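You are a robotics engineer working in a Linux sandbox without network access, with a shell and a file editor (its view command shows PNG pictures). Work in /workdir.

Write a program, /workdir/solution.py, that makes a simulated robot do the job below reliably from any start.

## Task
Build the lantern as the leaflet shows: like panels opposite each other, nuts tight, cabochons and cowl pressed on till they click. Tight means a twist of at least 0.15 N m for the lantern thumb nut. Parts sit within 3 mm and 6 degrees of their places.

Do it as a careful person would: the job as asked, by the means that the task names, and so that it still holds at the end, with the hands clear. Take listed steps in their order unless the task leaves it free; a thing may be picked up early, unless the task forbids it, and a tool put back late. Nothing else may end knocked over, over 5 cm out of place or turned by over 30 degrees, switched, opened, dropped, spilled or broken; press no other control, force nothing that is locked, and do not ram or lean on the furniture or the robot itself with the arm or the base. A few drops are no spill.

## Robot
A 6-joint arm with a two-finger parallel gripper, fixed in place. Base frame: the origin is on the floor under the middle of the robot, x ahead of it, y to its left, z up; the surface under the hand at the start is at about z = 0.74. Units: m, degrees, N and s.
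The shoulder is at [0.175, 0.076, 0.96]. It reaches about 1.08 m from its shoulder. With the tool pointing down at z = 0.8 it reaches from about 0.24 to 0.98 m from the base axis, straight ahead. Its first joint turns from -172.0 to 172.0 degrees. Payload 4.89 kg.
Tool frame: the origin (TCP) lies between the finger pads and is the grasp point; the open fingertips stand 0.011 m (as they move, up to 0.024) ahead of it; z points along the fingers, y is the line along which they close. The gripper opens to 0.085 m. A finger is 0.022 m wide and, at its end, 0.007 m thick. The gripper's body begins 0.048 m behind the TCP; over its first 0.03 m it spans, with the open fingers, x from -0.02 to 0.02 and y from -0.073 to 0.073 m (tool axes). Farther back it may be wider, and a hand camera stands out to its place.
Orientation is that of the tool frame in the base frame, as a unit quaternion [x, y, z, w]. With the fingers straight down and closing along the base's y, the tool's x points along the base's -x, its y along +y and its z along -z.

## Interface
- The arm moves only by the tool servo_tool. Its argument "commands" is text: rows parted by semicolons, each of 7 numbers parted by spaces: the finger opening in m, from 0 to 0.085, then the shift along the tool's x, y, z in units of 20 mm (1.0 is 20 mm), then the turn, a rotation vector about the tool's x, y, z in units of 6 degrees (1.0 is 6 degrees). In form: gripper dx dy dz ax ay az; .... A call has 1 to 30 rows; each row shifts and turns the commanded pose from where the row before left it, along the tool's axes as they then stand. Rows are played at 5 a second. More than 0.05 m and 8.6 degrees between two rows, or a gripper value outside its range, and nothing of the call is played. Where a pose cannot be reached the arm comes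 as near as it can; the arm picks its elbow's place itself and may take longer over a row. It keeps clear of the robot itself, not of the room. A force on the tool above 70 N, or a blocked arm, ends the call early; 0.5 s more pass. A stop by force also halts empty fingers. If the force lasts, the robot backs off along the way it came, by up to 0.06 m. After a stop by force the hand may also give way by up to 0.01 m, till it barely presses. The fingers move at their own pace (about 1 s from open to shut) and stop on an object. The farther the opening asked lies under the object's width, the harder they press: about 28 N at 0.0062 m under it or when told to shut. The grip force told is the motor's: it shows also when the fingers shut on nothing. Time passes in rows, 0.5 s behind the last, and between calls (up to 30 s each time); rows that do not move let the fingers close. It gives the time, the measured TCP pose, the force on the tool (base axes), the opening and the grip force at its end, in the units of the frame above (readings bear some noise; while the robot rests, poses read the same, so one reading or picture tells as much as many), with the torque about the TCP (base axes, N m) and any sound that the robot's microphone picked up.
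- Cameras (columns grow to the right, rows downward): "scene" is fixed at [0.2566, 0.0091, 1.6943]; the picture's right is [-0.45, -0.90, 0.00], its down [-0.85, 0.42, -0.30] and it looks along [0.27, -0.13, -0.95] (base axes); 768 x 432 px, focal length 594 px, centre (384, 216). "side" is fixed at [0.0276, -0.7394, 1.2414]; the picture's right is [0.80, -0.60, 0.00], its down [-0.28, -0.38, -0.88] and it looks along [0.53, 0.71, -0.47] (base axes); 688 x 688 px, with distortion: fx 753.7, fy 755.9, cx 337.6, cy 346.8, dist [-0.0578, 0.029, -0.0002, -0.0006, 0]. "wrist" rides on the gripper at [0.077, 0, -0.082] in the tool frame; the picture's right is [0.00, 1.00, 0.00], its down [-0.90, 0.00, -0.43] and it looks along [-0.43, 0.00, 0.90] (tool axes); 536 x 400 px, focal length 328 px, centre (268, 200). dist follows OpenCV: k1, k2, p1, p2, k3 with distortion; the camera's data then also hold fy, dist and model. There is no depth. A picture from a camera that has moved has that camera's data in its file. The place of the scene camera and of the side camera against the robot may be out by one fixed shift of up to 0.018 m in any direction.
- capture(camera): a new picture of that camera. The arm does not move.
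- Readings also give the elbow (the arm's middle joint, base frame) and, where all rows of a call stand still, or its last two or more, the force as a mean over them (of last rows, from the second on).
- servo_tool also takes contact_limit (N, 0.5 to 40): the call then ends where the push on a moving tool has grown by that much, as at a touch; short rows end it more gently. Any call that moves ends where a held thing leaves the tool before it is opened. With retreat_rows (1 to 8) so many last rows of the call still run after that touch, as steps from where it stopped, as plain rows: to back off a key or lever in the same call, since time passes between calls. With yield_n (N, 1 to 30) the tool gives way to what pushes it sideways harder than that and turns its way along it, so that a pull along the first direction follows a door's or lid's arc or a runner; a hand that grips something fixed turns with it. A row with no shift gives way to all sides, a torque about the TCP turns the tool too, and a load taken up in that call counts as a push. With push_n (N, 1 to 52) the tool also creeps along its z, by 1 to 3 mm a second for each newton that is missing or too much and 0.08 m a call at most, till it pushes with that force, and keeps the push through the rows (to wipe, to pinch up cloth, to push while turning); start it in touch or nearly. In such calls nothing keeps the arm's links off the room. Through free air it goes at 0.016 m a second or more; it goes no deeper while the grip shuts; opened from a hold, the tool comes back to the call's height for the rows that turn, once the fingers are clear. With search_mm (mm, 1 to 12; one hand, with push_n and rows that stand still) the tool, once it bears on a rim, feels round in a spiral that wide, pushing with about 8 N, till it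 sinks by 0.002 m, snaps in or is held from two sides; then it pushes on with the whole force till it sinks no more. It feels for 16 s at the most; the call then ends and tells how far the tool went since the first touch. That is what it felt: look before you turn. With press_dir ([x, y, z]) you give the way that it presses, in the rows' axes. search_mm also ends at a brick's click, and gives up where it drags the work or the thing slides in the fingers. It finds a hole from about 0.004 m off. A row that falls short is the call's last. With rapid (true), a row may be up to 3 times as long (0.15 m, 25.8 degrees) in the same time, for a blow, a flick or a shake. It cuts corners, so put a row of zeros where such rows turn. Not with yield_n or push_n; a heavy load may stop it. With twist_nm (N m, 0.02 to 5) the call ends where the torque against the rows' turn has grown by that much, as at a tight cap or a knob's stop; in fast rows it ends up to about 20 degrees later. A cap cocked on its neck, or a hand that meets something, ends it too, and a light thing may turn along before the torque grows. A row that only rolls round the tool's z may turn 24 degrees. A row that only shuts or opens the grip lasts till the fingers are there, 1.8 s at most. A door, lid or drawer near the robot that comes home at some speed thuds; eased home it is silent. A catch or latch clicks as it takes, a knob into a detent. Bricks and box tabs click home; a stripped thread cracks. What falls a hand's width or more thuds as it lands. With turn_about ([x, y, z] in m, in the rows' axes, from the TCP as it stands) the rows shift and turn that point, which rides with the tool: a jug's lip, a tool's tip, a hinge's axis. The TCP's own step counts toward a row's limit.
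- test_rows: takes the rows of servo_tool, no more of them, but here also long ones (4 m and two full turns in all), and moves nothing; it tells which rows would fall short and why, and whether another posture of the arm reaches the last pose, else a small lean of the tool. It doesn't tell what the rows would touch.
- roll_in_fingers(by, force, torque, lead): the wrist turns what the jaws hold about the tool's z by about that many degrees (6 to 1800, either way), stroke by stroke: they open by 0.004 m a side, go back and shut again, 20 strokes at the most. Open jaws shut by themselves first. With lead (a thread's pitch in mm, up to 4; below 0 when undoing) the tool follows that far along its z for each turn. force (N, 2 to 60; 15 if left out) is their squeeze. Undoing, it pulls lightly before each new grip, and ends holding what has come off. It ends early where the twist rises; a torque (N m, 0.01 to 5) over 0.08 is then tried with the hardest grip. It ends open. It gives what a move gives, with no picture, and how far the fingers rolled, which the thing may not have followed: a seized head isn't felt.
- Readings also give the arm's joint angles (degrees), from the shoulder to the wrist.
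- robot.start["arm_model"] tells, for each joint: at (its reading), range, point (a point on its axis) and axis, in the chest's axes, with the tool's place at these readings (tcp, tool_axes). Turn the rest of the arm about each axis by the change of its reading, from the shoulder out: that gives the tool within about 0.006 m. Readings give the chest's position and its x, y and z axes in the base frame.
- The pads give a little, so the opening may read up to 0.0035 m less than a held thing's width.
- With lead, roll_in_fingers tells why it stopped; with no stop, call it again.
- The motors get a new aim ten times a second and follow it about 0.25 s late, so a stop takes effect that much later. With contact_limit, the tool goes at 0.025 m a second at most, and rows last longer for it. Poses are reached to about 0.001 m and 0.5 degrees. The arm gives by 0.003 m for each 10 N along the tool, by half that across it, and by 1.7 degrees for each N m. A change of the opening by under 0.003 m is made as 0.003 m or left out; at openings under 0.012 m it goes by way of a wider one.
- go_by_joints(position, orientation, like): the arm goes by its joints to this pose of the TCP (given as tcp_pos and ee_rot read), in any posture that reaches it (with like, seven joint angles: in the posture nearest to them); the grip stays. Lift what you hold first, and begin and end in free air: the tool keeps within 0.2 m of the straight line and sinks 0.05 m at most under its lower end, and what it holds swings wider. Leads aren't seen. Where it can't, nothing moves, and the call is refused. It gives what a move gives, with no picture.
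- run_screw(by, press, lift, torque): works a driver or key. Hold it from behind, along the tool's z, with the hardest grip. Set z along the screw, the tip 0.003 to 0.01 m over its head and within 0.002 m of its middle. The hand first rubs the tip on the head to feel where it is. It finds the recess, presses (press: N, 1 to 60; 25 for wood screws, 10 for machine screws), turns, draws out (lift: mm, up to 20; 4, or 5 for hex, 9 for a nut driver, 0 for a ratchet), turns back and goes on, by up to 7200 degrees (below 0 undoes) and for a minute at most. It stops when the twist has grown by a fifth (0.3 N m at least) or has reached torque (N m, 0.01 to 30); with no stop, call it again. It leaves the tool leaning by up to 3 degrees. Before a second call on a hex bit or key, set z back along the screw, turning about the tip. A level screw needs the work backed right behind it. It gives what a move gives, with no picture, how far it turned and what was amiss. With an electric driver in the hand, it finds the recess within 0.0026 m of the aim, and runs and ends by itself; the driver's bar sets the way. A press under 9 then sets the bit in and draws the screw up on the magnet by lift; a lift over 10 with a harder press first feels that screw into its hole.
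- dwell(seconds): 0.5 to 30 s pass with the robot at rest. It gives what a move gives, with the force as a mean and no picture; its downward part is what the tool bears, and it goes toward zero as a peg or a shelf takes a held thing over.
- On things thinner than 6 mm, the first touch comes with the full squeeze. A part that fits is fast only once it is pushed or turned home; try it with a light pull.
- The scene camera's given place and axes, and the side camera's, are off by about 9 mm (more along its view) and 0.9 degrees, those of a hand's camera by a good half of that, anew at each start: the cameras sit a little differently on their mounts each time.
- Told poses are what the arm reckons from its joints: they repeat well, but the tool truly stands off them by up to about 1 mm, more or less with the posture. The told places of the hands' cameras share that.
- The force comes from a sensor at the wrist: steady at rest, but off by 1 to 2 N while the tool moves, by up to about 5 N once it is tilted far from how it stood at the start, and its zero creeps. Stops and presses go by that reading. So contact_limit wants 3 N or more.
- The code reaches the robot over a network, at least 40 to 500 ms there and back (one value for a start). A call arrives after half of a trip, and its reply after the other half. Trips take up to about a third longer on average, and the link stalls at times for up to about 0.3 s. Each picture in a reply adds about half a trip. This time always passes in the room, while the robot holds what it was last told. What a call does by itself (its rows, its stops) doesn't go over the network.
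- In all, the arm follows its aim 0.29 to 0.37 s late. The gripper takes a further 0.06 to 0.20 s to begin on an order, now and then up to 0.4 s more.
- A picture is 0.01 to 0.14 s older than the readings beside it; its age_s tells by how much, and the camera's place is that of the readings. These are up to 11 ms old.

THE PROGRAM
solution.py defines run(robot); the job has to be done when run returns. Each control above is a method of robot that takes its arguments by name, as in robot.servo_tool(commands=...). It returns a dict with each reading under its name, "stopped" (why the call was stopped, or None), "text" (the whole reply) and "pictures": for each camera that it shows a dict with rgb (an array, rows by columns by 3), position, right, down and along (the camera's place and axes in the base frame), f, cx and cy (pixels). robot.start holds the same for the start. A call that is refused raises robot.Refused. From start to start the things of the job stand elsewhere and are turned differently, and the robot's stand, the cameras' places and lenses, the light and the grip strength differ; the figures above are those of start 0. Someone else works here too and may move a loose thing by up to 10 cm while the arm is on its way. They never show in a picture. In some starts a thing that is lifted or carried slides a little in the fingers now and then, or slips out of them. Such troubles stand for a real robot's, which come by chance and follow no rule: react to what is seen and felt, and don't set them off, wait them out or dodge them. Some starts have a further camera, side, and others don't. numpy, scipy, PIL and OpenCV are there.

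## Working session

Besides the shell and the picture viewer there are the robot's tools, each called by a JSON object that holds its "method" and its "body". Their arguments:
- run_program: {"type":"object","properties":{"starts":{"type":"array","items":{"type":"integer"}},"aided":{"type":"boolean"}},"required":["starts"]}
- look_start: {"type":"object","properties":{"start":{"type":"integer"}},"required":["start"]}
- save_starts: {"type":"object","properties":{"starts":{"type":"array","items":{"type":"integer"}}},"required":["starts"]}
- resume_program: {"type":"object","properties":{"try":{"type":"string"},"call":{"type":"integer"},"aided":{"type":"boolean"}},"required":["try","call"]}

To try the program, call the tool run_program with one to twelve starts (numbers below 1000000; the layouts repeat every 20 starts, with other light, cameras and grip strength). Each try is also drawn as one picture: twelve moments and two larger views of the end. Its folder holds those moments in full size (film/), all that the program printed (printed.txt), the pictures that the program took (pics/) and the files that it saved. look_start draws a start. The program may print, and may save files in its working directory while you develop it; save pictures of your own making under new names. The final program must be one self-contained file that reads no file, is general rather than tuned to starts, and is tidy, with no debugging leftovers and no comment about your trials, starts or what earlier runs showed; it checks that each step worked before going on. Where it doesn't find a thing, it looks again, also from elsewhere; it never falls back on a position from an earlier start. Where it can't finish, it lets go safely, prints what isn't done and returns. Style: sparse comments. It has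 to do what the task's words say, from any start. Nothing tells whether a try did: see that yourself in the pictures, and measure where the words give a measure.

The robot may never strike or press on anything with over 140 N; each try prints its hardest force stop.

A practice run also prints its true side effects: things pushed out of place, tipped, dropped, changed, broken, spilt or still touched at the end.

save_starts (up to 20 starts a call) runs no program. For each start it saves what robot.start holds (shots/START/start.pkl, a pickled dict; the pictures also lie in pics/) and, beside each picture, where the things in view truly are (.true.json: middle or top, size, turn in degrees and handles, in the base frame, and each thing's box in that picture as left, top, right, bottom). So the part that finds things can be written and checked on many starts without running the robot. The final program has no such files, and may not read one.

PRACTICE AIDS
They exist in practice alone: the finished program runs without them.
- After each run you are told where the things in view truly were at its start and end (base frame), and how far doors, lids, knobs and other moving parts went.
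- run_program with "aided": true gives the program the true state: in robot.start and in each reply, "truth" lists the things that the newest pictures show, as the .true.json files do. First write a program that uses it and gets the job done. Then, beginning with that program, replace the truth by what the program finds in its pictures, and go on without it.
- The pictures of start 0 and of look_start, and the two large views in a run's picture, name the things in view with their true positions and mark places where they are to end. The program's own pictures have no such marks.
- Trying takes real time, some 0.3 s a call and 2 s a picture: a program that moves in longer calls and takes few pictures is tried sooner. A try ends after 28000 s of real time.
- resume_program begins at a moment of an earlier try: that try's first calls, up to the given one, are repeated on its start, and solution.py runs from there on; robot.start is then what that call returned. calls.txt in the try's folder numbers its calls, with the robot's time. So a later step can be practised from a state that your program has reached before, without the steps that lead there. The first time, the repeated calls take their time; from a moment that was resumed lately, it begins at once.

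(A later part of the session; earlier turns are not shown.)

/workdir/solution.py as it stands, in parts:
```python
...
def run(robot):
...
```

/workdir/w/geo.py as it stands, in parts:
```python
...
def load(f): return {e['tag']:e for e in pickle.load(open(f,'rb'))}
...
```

```bash
cd /workdir; cat w/geo.py; cat w/g1.py; cat w/mm.py
```

```text
import pickle,numpy as np,cv2
from scipy.spatial.transform import Rotation as Rot
from scipy.optimize import least_squares
np.set_printoptions(precision=4,suppress=True,linewidth=200)
def load(f): return {e['tag']:e for e in pickle.load(open(f,'rb'))}
def campose(pic,he):
    Rc=np.array([pic['right'],pic['down'],pic['along']]).T
    u,_,vt=np.linalg.svd(Rc); Rc=u@vt
    return np.array(pic['position'])+Rc@he[:3], Rc@Rot.from_rotvec(he[3:6]).as_matrix()
def proj(pic,he,P):
    c,R=campose(pic,he); q=(P-c)@R
    f=pic['f']*(1+(he[6] if len(he)>6 else 0))
    return np.stack([pic['cx']-.5+f*q[...,0]/q[...,2],pic['cy']-.5+f*q[...,1]/q[...,2]],-1)
def circle(c,r,n=48):
    a=np.arange(n)*2*np.pi/n
    return np.array(c)+r*np.stack([np.cos(a),np.sin(a),0*a],1),np.stack([-np.sin(a),np.cos(a),0*a],1)
def seg(a,b,n=12,m=0.1):
    a=np.array(a,float);b=np.array(b,float);t=np.linspace(m,1-m,n)[:,None]
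    return a+(b-a)*t,np.tile((b-a)/np.linalg.norm(b-a),(n,1))
def square(c,h,n=12,m=0.1):
    k=[np.array(c)+h*np.array([x,y,0]) for x,y in((1,1),(-1,1),(-1,-1),(1,-1))]
    return cat([seg(k[i],k[(i+1)%4],n,m) for i in range(4)])
def sil(c,r,z0,z1,eye,n=10):
    d=eye[:2]-np.array(c[:2]);D=np.linalg.norm(d);a=np.arctan2(d[1],d[0]);b=np.arccos(min(r/D,1))
    return cat([seg([c[0]+r*np.cos(a+s*b),c[1]+r*np.sin(a+s*b),z0],[c[0]+r*np.cos(a+s*b),c[1]+r*np.sin(a+s*b),z1],n) for s in(1,-1)])
def cat(l): return np.vstack([a for a,b in l]),np.vstack([b for a,b in l])
def search(img,uv,nrm,rng):
    s=np.arange(-rng-1,rng+1.01,0.25); tg=np.stack([nrm[:,1],-nrm[:,0]],1); pr=0
    for k in(-1,0,1):
        q=(uv+k*tg)[:,None]+s[None,:,None]*nrm[:,None]
        pr=pr+cv2.remap(img,q[...,0].astype('f4'),q[...,1].astype('f4'),cv2.INTER_CUBIC)/3
    g=np.linalg.norm(pr[:,8:]-pr[:,:-8],axis=2); s=s[4:-4]
    pk=np.zeros(g.shape,bool); pk[:,1:-1]=(g[:,1:-1]>=g[:,:-2])&(g[:,1:-1]>g[:,2:])
    sc=np.where(pk,g*np.exp(-.5*(s/rng)**2),0); i=sc.argmax(1); r=np.arange(len(i))
    ok=(sc[r,i]>8)&(uv[:,0]>3)&(uv[:,0]<532)&(uv[:,1]>3)&(uv[:,1]<396)&~((uv[:,1]>262)&((uv[:,0]<170)|(uv[:,0]>382)))
    return s[i],ok
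def fit(views,model,par,free,ranges=(6,4,2,1.5,1.5),verbose=True):
    par=dict(par); keys=list(free)
    def un(x): return {**par,**dict(zip(keys,x))}
    HE=['hx','hy','hz','ha','hb','hc','hf']
    x=np.array([par[k] for k in keys],float)
    def pr(p,v):
        he=np.array([p[k] for k in HE]); eye=campose(v['pic'],he)[0]
        P,T=model(p,eye,v['tag']); return proj(v['pic'],he,P),proj(v['pic'],he,P+1e-4*T)
    for rng in ranges:
        ms=[]
        for v in views:
            a,b=pr(un(x),v); t=b-a; t/=np.linalg.norm(t,axis=1)[:,None]; n=np.stack([-t[:,1],t[:,0]],1)
            d,ok=search(v['pic']['rgb'].astype('f4'),a,n,rng); ms.append((a+d[:,None]*n,n,ok))
        def res(x): 
            p=un(x); return np.concatenate([(((pr(p,v)[0]-m[0])*m[1]).sum(1))[m[2]] for v,m in zip(views,ms)])
        r=least_squares(res,x,loss='cauchy',f_scale=max(.3,rng/5),x_scale=1e-3,diff_step=None,max_nfev=12); x=r.x
    if verbose: print('med',np.median(abs(r.fun)),len(r.fun),{k:round(float(v)*1000,2) for k,v in zip(keys,x)})
    return un(x),[ (pr(un(x),v)[0],m) for v,m in zip(views,ms)]
def draw(views,out,fn,s=3,crop=None,cols=2):
    ims=[]
    for v,(uv,m) in zip(views,out):
        im=cv2.resize(v['pic']['rgb'][:,:,::-1],None,fx=s,fy=s,interpolation=cv2.INTER_CUBIC)
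        im=(255*(im/255.)**.7).astype('u1')
        for p,q,ok in zip(uv,m[0],m[2]):
            cv2.circle(im,tuple(((p+.5)*s-.5).round().astype(int)),1,(0,255,0) if ok and np.linalg.norm(p-q)<.7 else (0,0,255),-1)
        if crop: im=im[crop[1]*s:crop[3]*s,crop[0]*s:crop[2]*s]
        ims.append(im)
    while len(ims)%cols: ims.append(0*ims[0])
    cv2.imwrite(fn,np.vstack([np.hstack(ims[k:k+cols]) for k in range(0,len(ims),cols)]))
def place(P,T,x,y,z,yaw):
    R=Rot.from_euler('z',yaw).as_matrix(); return P@R.T+[x,y,z],T@R.T
C4=[(1,1),(-1,1),(-1,-1),(1,-1)]
from geo import *
L=load('/workdir/runs/003_start0/log.pkl')
V=[L[k] for k in('base0','base1','base2','base3')]
def outline(p,eye,tag): return place(*square([0,0,0],p['half'],20),p['x'],p['y'],p['z'],p['yaw'])
par=dict(hx=0,hy=0,hz=0,ha=0,hb=0,hc=0,hf=0,x=.491,y=-.146,z=.752,yaw=0,half=.062,pk=.009,pitch=.045,rr=.003,rtop=.101,sr=.012,sh=.022,sb=.005)
HE=['hx','hy','hz','ha','hb','hc']
par,o=fit(V,outline,par,['hx','hy','hz'],(12,8))
def base(p,eye,tag):
    e=Rot.from_euler('z',-p['yaw']).apply(eye-[p['x'],p['y'],p['z']]); q=p['pitch']
    l=[square([0,0,0],p['half'],20),circle([0,0,p['sh']],p['sr']),circle([0,0,p['sh']],p['sb'],24)]
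    for a,b in C4: l+=[square([a*q,b*q,0],p['pk'],4,.2),sil([a*q,b*q],p['rr'],.02,.1,e,12),circle([a*q,b*q,p['rtop']],p['rr']*.9,12)]
    return place(*cat(l),p['x'],p['y'],p['z'],p['yaw'])
par,o=fit(V,outline,par,HE+['x','y','z','yaw'],(6,4,2))
par,o=fit(V,base,par,HE+['x','y','z','yaw','half','pk','pitch','rr','rtop','sr','sh','sb'],(4,3,2,1.5))
draw(V,o,'a.png',3,(130,70,410,360))
pickle.dump(par,open('par0.pkl','wb'))
par.update(half=.062,pitch=.045,hz=-.0055)
par,o=fit(V,base,par,HE+['x','y','z','yaw','pk','rr','rtop','sr','sh','sb'],(4,3,2,1.5))
pickle.dump(par,open('par0.pkl','wb'))
for v in V: fit([v],base,par,['x','y','z','yaw'],(2,1.5))
V=[L[k] for k in('roof0','roof1','cup0','nut1')]
def roof(p,eye,tag):
    q=p['pitch']; l=[square([0,0,0],p['half'],20),circle([0,0,p['ch']],p['co']),circle([0,0,p['ch']],p['ci'])]
    for a,b in C4: l+=[circle([a*q,b*q,0],p['hr'],12)]
    for a,b in ((1,0),(0,1),(-1,0),(0,-1)): l+=[circle([a*p['bq'],b*p['bq'],p['bh']],p['bo'],16),circle([a*p['bq'],b*p['bq'],p['bh']],p['bi'],16)]
    return place(*cat(l),p['x'],p['y'],p['z'],p['yaw'])
pr={**par,**dict(x=.538,y=-.312,z=.756,half=.058,ch=.021,co=.02,ci=.0165,hr=.0037,bq=.045,bh=.002,bo=.010,bi=.0083)}
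pr,o=fit(V,roof,pr,['x','y','z','yaw'],(5,3))
pr,o=fit(V,roof,pr,['x','y','z','yaw','half','pitch','ch','co','ci','hr','bq','bh','bo','bi'],(3,2,1.5))
draw(V[:2],o[:2],'a.png',3,(130,70,410,360))
def disc(p,eye,tag): return circle([p['x'],p['y'],p['z']],p['r'])
for name,tags,x,y,z,r in [('cup',('cup0','cup1','cowl1','nut1'),.492,-.438,.764,.022),('tea',('cup0','cup1','roof0','roof1'),.554,-.412,.770,.019),('nut',('nut0','nut1','cowl0','cowl1'),.428,-.318,.768,.012),('nuthole',('nut0','nut1','cowl0','cowl1'),.428,-.318,.768,.003),('cab',('nut0','nut1','cowl0','cowl1'),.362,-.362,.765,.008),('cowl',('cowl0','cowl1'),.420,-.438,.766,.023)]:
    print(name,end=' '); fit([L[t] for t in tags],disc,{**par,**dict(x=x,y=y,z=z,r=r)},['x','y','z','r'],(6,4,2,1.5))
import sys,cv2,numpy as np
# mm.py out scale cols files...   (file may be name:x0,y0,x1,y1)
out,s,c=sys.argv[1],float(sys.argv[2]),int(sys.argv[3])
ims=[]
for f in sys.argv[4:]:
    n,_,b=f.partition(':'); im=cv2.imread(n)
    if b: x0,y0,x1,y1=map(int,b.split(',')); im=im[y0:y1,x0:x1]
    ims.append(cv2.resize(im,None,fx=s,fy=s,interpolation=cv2.INTER_CUBIC if s>=1 else cv2.INTER_AREA))
h=max(i.shape[0] for i in ims);w=max(i.shape[1] for i in ims)
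ims=[cv2.copyMakeBorder(i,0,h-i.shape[0],0,w-i.shape[1],0) for i in ims]
while len(ims)%c: ims.append(np.zeros_like(ims[0]))
cv2.imwrite(out,np.vstack([np.hstack(ims[k:k+c]) for k in range(0,len(ims),c)]))
```

View /workdir/start0/pics/000_scene.png

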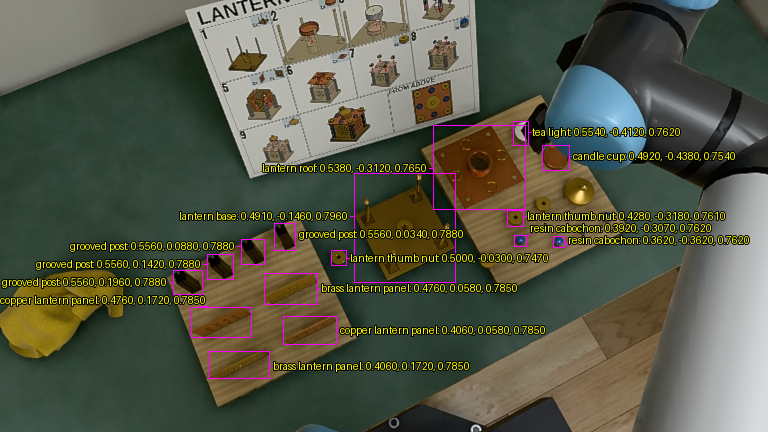

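```bash
cd /workdir/w; cat > dump.py <<'E'
import sys,pickle,cv2,numpy as np
# dump.py out scale cols run:tag ...
out,s,c=sys.argv[1],float(sys.argv[2]),int(sys.argv[3]); ims=[]; cache={}
for a in sys.argv[4:]:
    p=a.split(':'); run,tag=p[0],p[1]
    if run not in cache: cache[run]={e['tag']:e for e in pickle.load(open(f'/workdir/runs/{run}/log.pkl','rb'))}
    im=cache[run][tag]['pic']['rgb'][:,:,::-1].copy()
    if len(p)>2: x0,y0,x1,y1=map(int,p[2].split(',')); im=im[y0:y1,x0:x1]
    im=cv2.resize(im,None,fx=s,fy=s,interpolation=cv2.INTER_CUBIC if s>=1 else cv2.INTER_AREA)
    cv2.putText(im,f'{run[4:]} {tag}',(4,14),0,.45,(0,255,255),1); ims.append(im)
h=max(i.shape[0] for i in ims);w=max(i.shape[1] for i in ims)
ims=[cv2.copyMakeBorder(i,0,h-i.shape[0],0,w-i.shape[1],0) for i in ims]
while len(ims)%c: ims.append(np.zeros_like(ims[0]))
cv2.imwrite(out,np.vstack([np.hstack(ims[k:k+c]) for k in range(0,len(ims),c)]))
E
python dump.py a.png 1 3 008_start2:svA0 008_start2:svA1 008_start2:svA2 008_start2:svB2 008_start2:svB1 008_start2:svB0 009_start15:svA0 009_start15:svA1 009_start15:svA2
```

```text
(no output)
```

View /workdir/w/a.png

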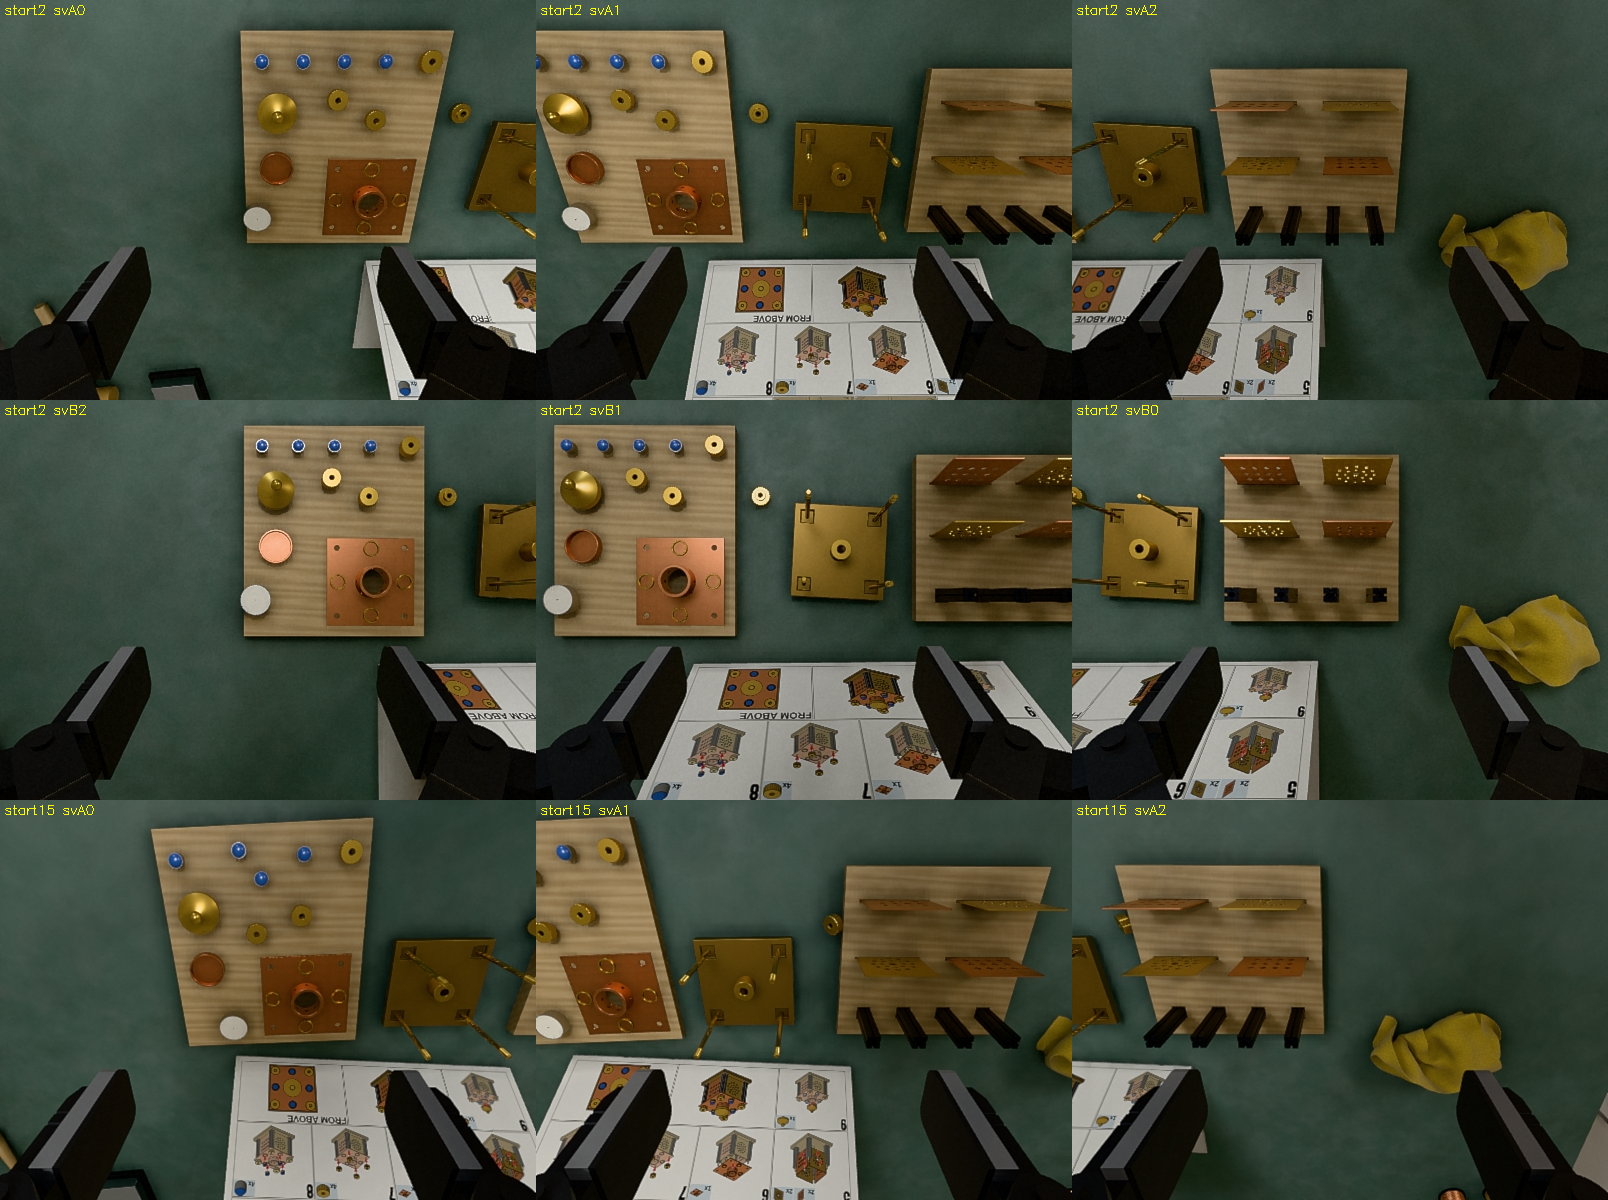

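```bash
cd /workdir/w; python - <<'E'
import pickle
for r in ['008_start2','009_start15','008_start1','009_start9']:
    L=pickle.load(open(f'/workdir/runs/{r}/log.pkl','rb')); print(r,[e['tag'] for e in L])
E
python dump.py a.png 4 4 008_start2:svA1:190,80,260,150 008_start2:svB1:190,60,260,130 008_start2:svB2:410,60,480,130 008_start2:svA0:425,80,495,150 009_start15:svA1:260,90,330,160 009_start15:svA2:20,90,90,160 008_start2:svA0:300,60,400,140; cat /workdir/runs/009_start9/printed.txt | head -30
```

```text
008_start2 ['svA0', 'svA1', 'svA2', 'svB0', 'svB1', 'svB2', 'cal0', 'cal1', 'cal2', 'cal3', 'cal4', 'cup0_hover', 'cup0_pre', 'cup0_grip', 'cup0_up', 'cup0_over', 'cup0_back', 'light1_hover', 'light1_pre', 'light1_grip', 'light1_up', 'light1_over', 'light1_back', 'post2_hover', 'post2_pre', 'post2_grip', 'post2_up', 'post2_over', 'post2_back', 'post3_hover', 'post3_pre', 'post3_grip', 'post3_up', 'post3_over', 'post3_back', 'post4_hover', 'post4_pre', 'post4_grip', 'post4_up', 'post4_over', 'post4_back', 'post5_hover', 'post5_pre', 'post5_grip', 'post5_up', 'post5_over', 'post5_back', 'panel6_hover', 'panel6_pre', 'panel6_grip', 'panel6_up', 'panel6_over', 'panel6_back', 'panel7_hover', 'panel7_pre', 'panel7_grip', 'panel7_up', 'panel7_over', 'panel7_back', 'panel8_hover', 'panel8_pre', 'panel8_grip', 'panel8_up', 'panel8_over', 'panel8_back', 'panel8_side', 'panel9_hover', 'panel9_pre', 'panel9_grip', 'panel9_up', 'panel9_over', 'panel9_back', 'roof10_hover', 'roof10_pre', 'roof10_grip', 'roof10_up', 'roof10_over', 'roof10_back', 'nut12_hover', 'nut12_pre', 'nut12_grip', 'nut12_up', 'nut12_over', 'nut12_back', 'cabochon13_hover', 'cabochon13_pre', 'cabochon13_grip', 'cabochon13_up', 'cabochon13_over', 'cabochon13_back', 'cabochon14_hover', 'cabochon14_pre', 'cabochon14_grip',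 'cabochon14_up', 'cabochon14_over', 'cabochon14_back', 'end']
009_start15 ['svA0', 'svA1', 'svA2', 'svB0', 'svB1', 'svB2', 'cal0', 'cal1', 'cal2', 'cal3', 'cal4', 'post0_hover', 'post0_grip', 'post0_up', 'post0_over', 'post0_back', 'post1_hover', 'post1_grip', 'post1_up', 'post1_over', 'post1_back', 'post2_hover', 'post2_grip', 'post2_up', 'post2_over', 'post2_back', 'post3_hover', 'post3_grip', 'post3_up', 'post3_over', 'post3_back', 'post4_hover', 'post4_grip', 'post4_up', 'post4_over', 'post4_back', 'post5_hover', 'post5_grip', 'post5_up', 'post5_over', 'post5_back', 'post6_hover', 'post6_grip', 'post6_up', 'post6_over', 'post6_back', 'post7_hover', 'post7_grip', 'post7_up', 'post7_over', 'post7_back', 'post8_hover', 'post8_grip', 'post8_up', 'post8_over', 'post8_back', 'post9_hover', 'post9_grip', 'post9_up', 'post9_over', 'post9_back', 'post10_hover', 'post10_grip', 'post10_up', 'post10_over', 'post10_back', 'post11_hover', 'post11_grip', 'post11_up', 'post11_over', 'post11_back', 'post12_hover', 'post12_grip', 'post12_up', 'post12_over', 'post12_back', 'post13_hover', 'post13_grip', 'post13_up', 'post13_over', 'post13_back', 'post14_hover', 'post14_grip', 'post14_up', 'post14_over', 'post14_back', 'post15_hover', 'post15_grip', 'post15_up', 'post15_over', 'post15_back', 'light16_hover', 'light16_grip', 'light16_up', 'light16_over', 'light16_back', 'nut18_hover', 'nut18_grip', 'nut18_up', 'nut18_over', 'nut18_back', 'end']
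008_start1 ['svA0', 'svA1', 'svA2', 'svB0', 'svB1', 'svB2', 'cal0', 'cal1', 'cal2', 'cal3', 'cal4', 'cup0_hover', 'cup0_pre', 'cup0_grip', 'cup0_up', 'cup0_over', 'cup0_back', 'light1_hover', 'light1_pre', 'light1_grip', 'light1_up', 'light1_over', 'light1_back', 'post2_hover', 'post2_pre', 'post2_grip', 'post2_up', 'post2_over', 'post2_back', 'post3_hover', 'post3_pre', 'post3_grip', 'post3_up', 'post3_over', 'post3_back', 'post3_side', 'post4_hover', 'post4_pre', 'post4_grip', 'post4_up', 'post4_over', 'post4_back', 'post5_hover', 'post5_pre', 'post5_grip', 'post5_up', 'post5_over', 'post5_back', 'panel6_hover', 'panel6_pre', 'panel6_grip', 'panel6_up', 'panel6_over', 'panel6_back', 'panel7_hover', 'panel7_pre', 'panel7_grip', 'panel7_up', 'panel7_over', 'panel7_back', 'panel8_hover', 'panel8_pre', 'panel8_grip', 'panel8_up', 'panel8_over', 'panel8_back', 'panel9_hover', 'panel9_pre', 'panel9_grip', 'panel9_up', 'panel9_over', 'panel9_back', 'roof10_hover', 'roof10_pre', 'roof10_grip', 'roof10_up', 'roof10_over', 'roof10_back', 'nut11_hover', 'nut11_pre', 'nut11_grip', 'nut11_up', 'nut11_over', 'nut11_back', 'nut12_hover', 'nut12_pre', 'nut12_grip', 'nut12_up', 'nut12_over', 'nut12_back', 'nut12_side', 'cabochon13_hover', 'cabochon13_pre', 'cabochon13_grip', 'cabochon13_up', 'cabochon13_over', 'cabochon13_back', 'cabochon14_hover', 'cabochon14_pre', 'cabochon14_grip', 'cabochon14_up', 'cabochon14_over', 'cabochon14_back', 'end']
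009_start9 ['svA0', 'svA1', 'svA2', 'svB0', 'svB1', 'svB2', 'cal0', 'cal1', 'cal2', 'cal3', 'cal4', 'post0_hover', 'post0_grip', 'post0_up', 'post0_over', 'post0_back', 'post1_hover', 'post1_grip', 'post1_up', 'post1_over', 'post1_back', 'post2_hover', 'post2_grip', 'post2_up', 'post2_over', 'post2_back', 'post3_hover', 'post3_grip', 'post3_up', 'post3_over', 'post3_back', 'post4_hover', 'post4_grip', 'post4_up', 'post4_over', 'post4_back', 'post5_hover', 'post5_grip', 'post5_up', 'post5_over', 'post5_back', 'post6_hover', 'post6_grip', 'post6_up', 'post6_over', 'post6_back', 'post7_hover', 'post7_grip', 'post7_up', 'post7_over', 'post7_back', 'post8_hover', 'post8_grip', 'post8_up', 'post8_over', 'post8_back', 'post9_hover', 'post9_grip', 'post9_up', 'post9_over', 'post9_back', 'post10_hover', 'post10_grip', 'post10_up', 'post10_over', 'post10_back', 'post11_hover', 'post11_grip', 'post11_up', 'post11_over', 'post11_back', 'post12_hover', 'post12_grip', 'post12_up', 'post12_over', 'post12_back', 'post13_hover', 'post13_grip', 'post13_up', 'post13_over', 'post13_back', 'post14_hover', 'post14_grip', 'post14_up', 'post14_over', 'post14_back', 'post15_hover', 'post15_grip', 'post15_up', 'post15_over', 'post15_back', 'light16_hover', 'light16_grip', 'light16_up', 'light16_over', 'light16_back', 'nut17_hover', 'nut17_grip', 'nut17_up', 'nut17_over', 'nut17_back', 'nut18_hover', 'nut18_grip', 'nut18_up', 'nut18_over', 'nut18_back', 'end']
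SLIP post0 74.7 [[-1, -1, 34, -97.0, 0, 0.0159], [-1, 0, 35, -97.0, 0, 0.0159], [-1, 0, 36, -97.0, 0, 0.0159], [-1, 0, 35, -97.0, 0, 0.0159]] 40.6
SLIP post2 134.2 [[0, -1, 35, -97.0, 0, 0.0159], [0, 0, 33, -97.0, 0, 0.0159], [0, 0, 35, -97.0, 0, 0.0159], [-1, 0, 34, -97.0, 0, 0.0159]] 41.1
   STOP stopped in row 3: the held thing left the tool; th
   heard 432.3 thud
   STOP stopped in row 3: the force on the tool changed by
SLIP post13 457.8 [[1, 0, 34, -97.0, 0, 0.0159], [1, -1, 42, -97.0, 0, 0.0159], [1, 0, 42, -97.0, 0, 0.0159], [1, -1, 42, -97.0, 0, 0.0159]] 41.1
   STOP stopped in row 8: the force on the tool changed by
```

View /workdir/w/a.png

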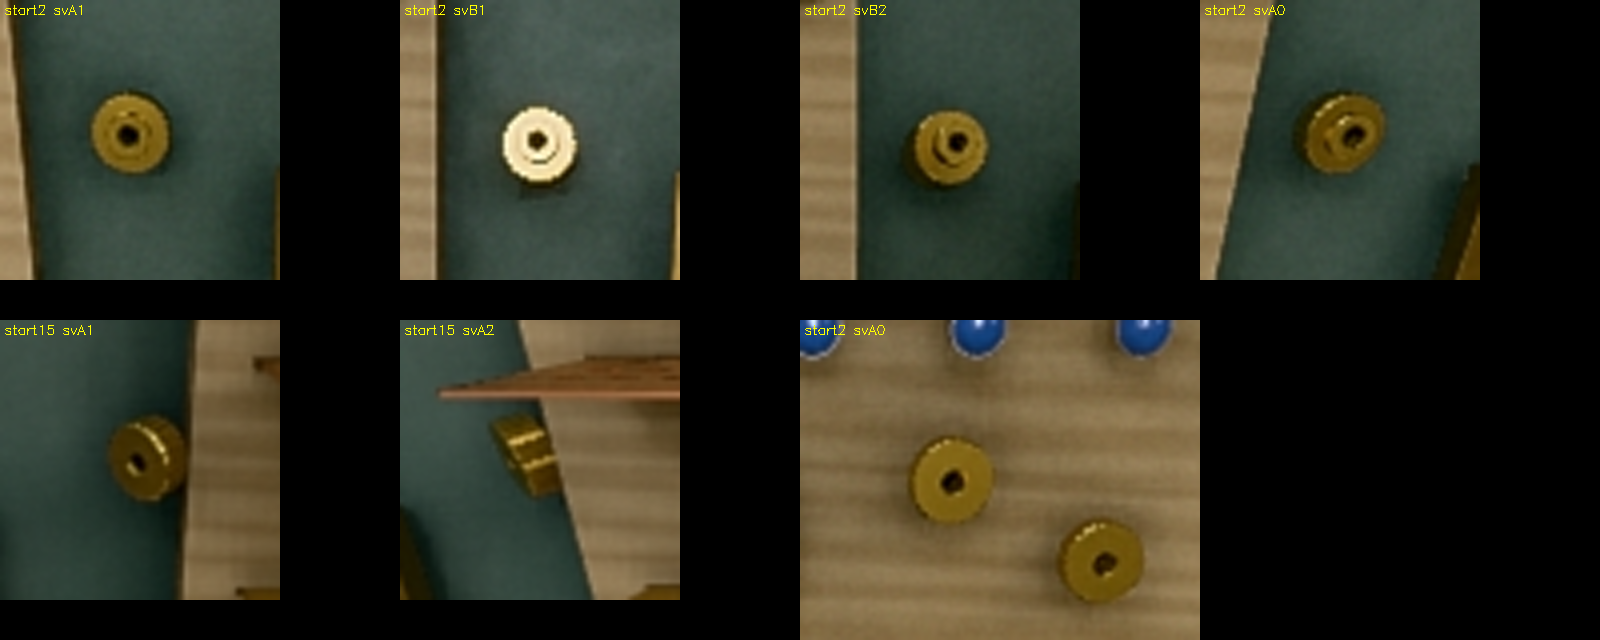

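```bash
cd /workdir/runs; grep -E "SLIP|OUT|left the|thud|MOVED" 008*/printed.txt 009*/printed.txt | cut -c1-210; cd ../w; python dump.py a.png 1 3 008_start2:cup0_pre 008_start2:light1_up 008_start2:post2_hover 008_start2:post2_over 008_start2:panel6_hover 008_start2:panel6_over 008_start2:roof10_over 008_start2:nut12_hover 008_start2:cabochon13_over
```

```text
008_start1/printed.txt:SLIP post3 130.4 [[0, 0, 40, -95.0, 0, 0.016], [0, 0, 40, -95.0, 0, 0.016], [0, 0, 43, -95.0, 0, 0.016], [-1, 0, 43, -95.0, 0, 0.016]] 31.7
008_start1/printed.txt:   STOP mv [ 0.586 -0.227  0.96 ] err [ 0.   0.6 -0.6] stopped in row 7: the held thing left the tool; the commanded pose is now the me
008_start1/printed.txt:   heard 328.2 thud
008_start1/printed.txt:SLIP nut12 330.3 [[0, 0, 22, -88.0, 0, 0.024], [0, 0, 22, -88.0, 0, 0.024], [3, -60, 195, 4.0, 84, 0.008], [2, 54, 199, -88.0, 0, 0.008]] 0.0
008_start2/printed.txt:SLIP panel8 311.1 [[0, -1, 45, -90.0, 1, 0.0012], [0, 0, 43, -90.0, 0, 0.0012], [0, -1, 44, -90.0, 0, 0.0012], [0, 0, 44, -90.0, 0, 0.0012]] 17.3
008_start4/printed.txt:SLIP panel9 294.4 [[0, -1, 43, -91.0, 1, 0.0012], [0, 0, 44, -91.0, 0, 0.0012], [0, 0, 48, -91.0, 0, 0.0012], [0, 0, 48, -91.0, 0, 0.0012]] 20.8
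008_start4/printed.txt:SLIP nut11 346.1 [[0, 0, 31, -90.0, 0, 0.0077], [0, 0, 199, -90.0, 0, 0.0071], [34, -125, 199, -90.0, 0, 0.0071], [0, 0, 199, -90.0, 0, 0.0071]] 0.0
008_start5/printed.txt:SLIP panel8 269.5 [[0, -1, 43, -90.0, 1, 0.0011], [0, 0, 45, -90.0, 0, 0.0011], [0, -1, 43, -90.0, 0, 0.0011], [0, -1, 43, -90.0, 0, 0.0011]] 17.3
008_start5/printed.txt:SLIP panel9 295.2 [[-1, -1, 44, -90.0, 1, 0.0011], [-1, -1, 55, -90.0, 0, 0.0011], [-1, -1, 54, -90.0, 0, 0.0011], [-1, -1, 55, -90.0, 0, 0.0011]] 17.9
009_start10/printed.txt:OUT light16 434.6 [[30, 25, 16, -27.0, 0, 0.022], [31, 25, 198, -27.0, 0, 0.022], [316, -5, 198, -27.0, 0, 0.022], [30, 25, 198, -27.0, 0, 0.022]]
009_start12/printed.txt:SLIP post7 311.9 [[0, 0, 35, -96.0, 0, 0.016], [1, -1, 54, -96.0, 1, 0.016], [0, 0, 54, -96.0, 1, 0.016], [1, -1, 54, -96.0, 1, 0.016]] 32.6
009_start12/printed.txt:SLIP post11 443.9 [[0, 0, 35, -96.0, 0, 0.016], [0, 0, 50, -96.0, 1, 0.016], [0, 0, 50, -96.0, 1, 0.016], [1, 0, 50, -96.0, 1, 0.016]] 33.0
009_start12/printed.txt:SLIP nut18 681.4 [[0, 0, 18, -90.0, 0, 0.024], [0, 0, 22, -90.0, 0, 0.024], [0, -2, 22, -90.0, 0, 0.024], [0, -1, 22, -90.0, 0, 0.024]] 33.0
009_start15/printed.txt:MOVED nut18 469.5 [0.473, -0.408, 0.761] [0.491, -0.384, 0.761] -86.0 0
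009_start19/printed.txt:SLIP post1 86.2 [[-1, -1, 35, -96.0, 0, 0.016], [0, -1, 34, -96.0, 0, 0.016], [1, -1, 35, -96.0, 0, 0.016], [-1, -1, 34, -96.0, 0, 0.016]] 39.2
009_start19/printed.txt:SLIP light16 455.2 [[-1, 1, 18, -78.0, 0, 0.0372], [-1, 0, 18, -78.0, 0, 0.0372], [-1, -1, 17, -78.0, 0, 0.0372], [0, 0, 17, -78.0, 0, 0.0372]] 39.1
009_start9/printed.txt:SLIP post0 74.7 [[-1, -1, 34, -97.0, 0, 0.0159], [-1, 0, 35, -97.0, 0, 0.0159], [-1, 0, 36, -97.0, 0, 0.0159], [-1, 0, 35, -97.0, 0, 0.0159]] 40.6
009_start9/printed.txt:SLIP post2 134.2 [[0, -1, 35, -97.0, 0, 0.0159], [0, 0, 33, -97.0, 0, 0.0159], [0, 0, 35, -97.0, 0, 0.0159], [-1, 0, 34, -97.0, 0, 0.0159]] 41.1
009_start9/printed.txt:   STOP stopped in row 3: the held thing left the tool; th
009_start9/printed.txt:   heard 432.3 thud
009_start9/printed.txt:SLIP post13 457.8 [[1, 0, 34, -97.0, 0, 0.0159], [1, -1, 42, -97.0, 0, 0.0159], [1, 0, 42, -97.0, 0, 0.0159], [1, -1, 42, -97.0, 0, 0.0159]] 41.1
```

View /workdir/w/a.png

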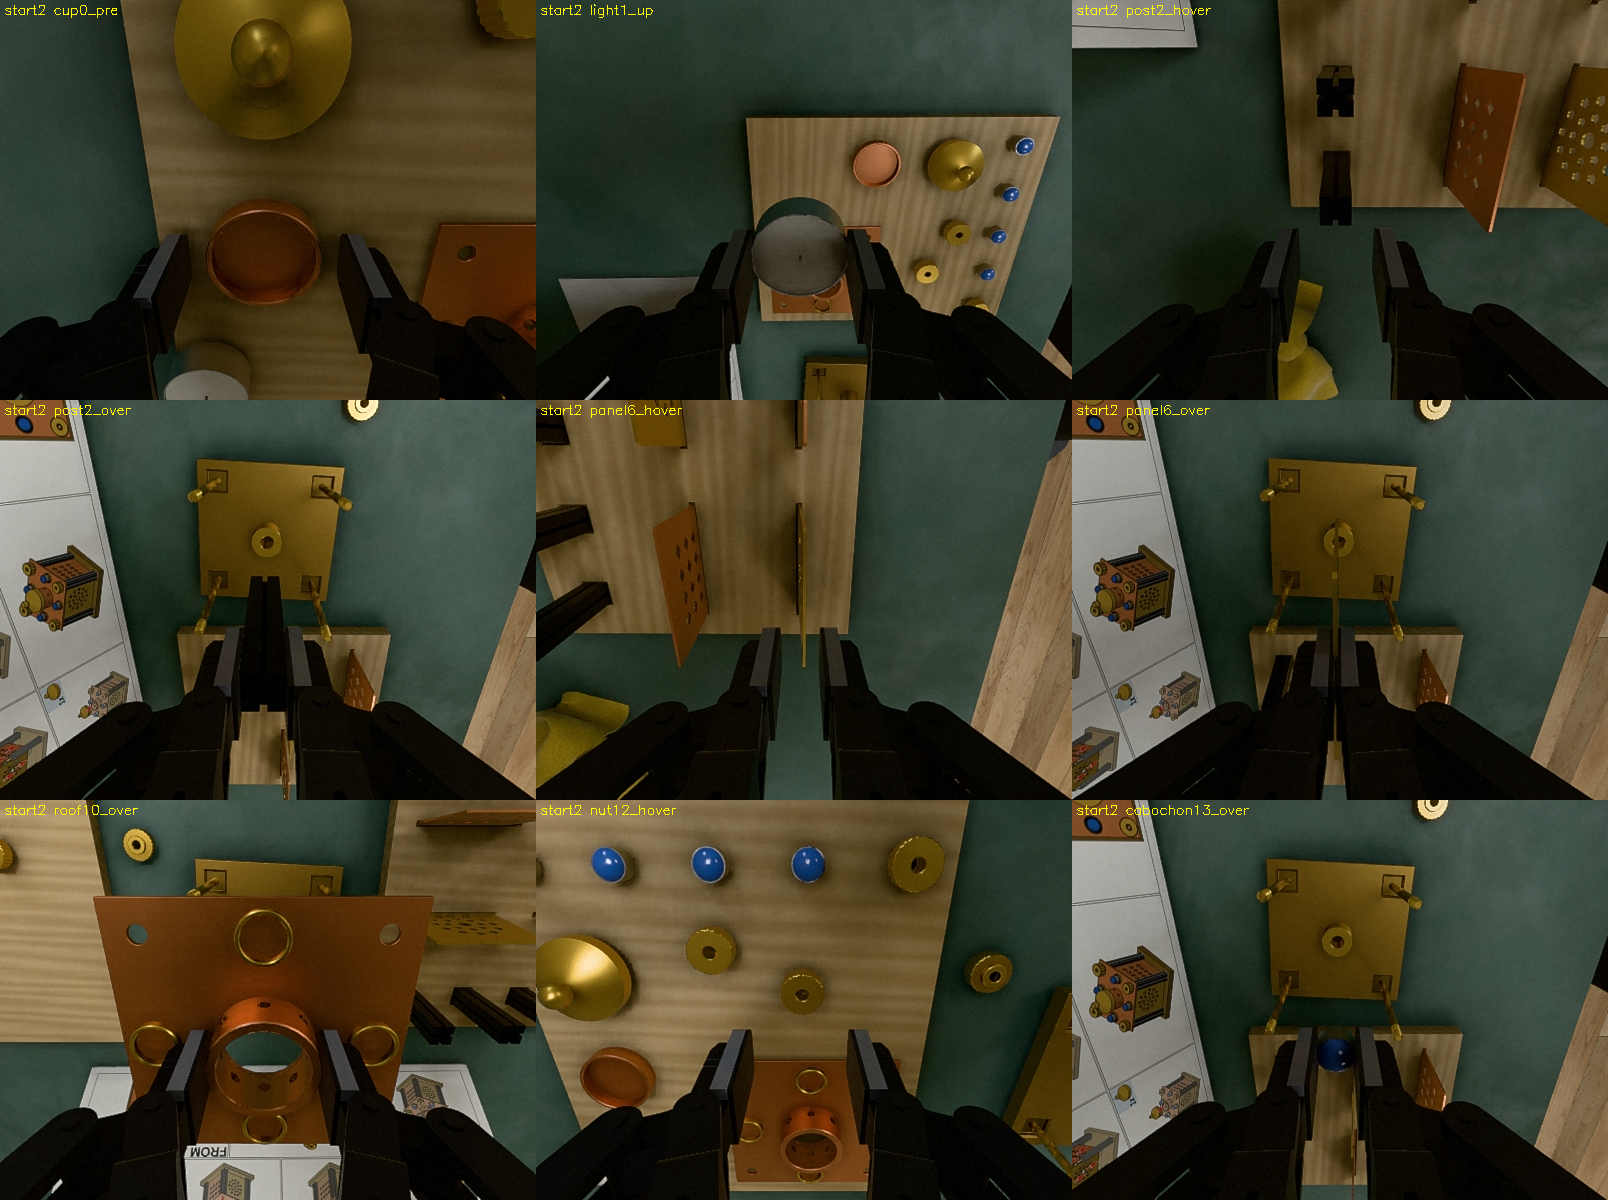

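```bash
cd /workdir/runs/009_start9; grep -n -E " 4[23][0-9]\.[0-9]" calls.txt | cut -c1-220 | head -30; cd ../../w; python - <<'E'
import pickle,numpy as np
L=pickle.load(open('/workdir/runs/009_start9/log.pkl','rb'))
for e in L:
    if e['tag'].startswith(('post12','post13_h')):
        print(e['tag'],e['p'],e['w'],[(t['centre'],t['tilt']) for t in e['truth'] if 'post' in t['name']])
E
python dump.py a.png .7 4 009_start9:post12_grip 009_start9:post12_up 009_start9:post12_over 009_start9:post12_back 008_start1:nut12_up 008_start1:nut12_over 008_start1:nut12_back 008_start1:end
```

```text
263:263 420.9 s servo_tool
264:264 422.5 s servo_tool
265:265 422.8 s capture
266:266 426.2 s servo_tool
267:267 426.5 s capture
268:268 429.9 s servo_tool
269:269 430.2 s capture
270:270 432.3 s servo_tool
271:271 433.8 s servo_tool
272:272 435.6 s servo_tool
273:273 436.7 s servo_tool
274:274 438.1 s servo_tool
275:275 439.9 s servo_tool
post12_hover [0.5786 0.2432 0.8826] 0.0312 [([0.579, 0.244, 0.788], 0), ([0.572, 0.189, 0.788], 0), ([0.565, 0.137, 0.788], 0), ([0.559, 0.083, 0.788], 0)]
post12_grip [0.5789 0.2431 0.8226] 0.0159 [([0.579, 0.244, 0.788], 0), ([0.572, 0.189, 0.788], 0), ([0.565, 0.137, 0.788], 0), ([0.559, 0.083, 0.788], 0)]
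post12_up [0.5788 0.243  0.96  ] 0.0159 [([0.579, 0.244, 0.925], 0), ([0.572, 0.189, 0.788], 0), ([0.565, 0.137, 0.788], 0), ([0.559, 0.083, 0.788], 0)]
post12_over [ 0.5438 -0.076   0.9601] 0.0159 [([0.544, -0.075, 0.925], 0), ([0.572, 0.189, 0.788], 0), ([0.565, 0.137, 0.788], 0), ([0.559, 0.083, 0.788], 0)]
post12_back [0.5783 0.2431 0.9595] 0.0159 [([0.578, 0.244, 0.925], 0), ([0.572, 0.189, 0.788], 0), ([0.565, 0.137, 0.788], 0), ([0.559, 0.083, 0.788], 0)]
post13_hover [0.5718 0.1898 0.8825] 0.0309 [([0.578, 0.244, 0.788], 0), ([0.572, 0.189, 0.788], 0), ([0.565, 0.137, 0.788], 0), ([0.559, 0.083, 0.788], 0)]
```

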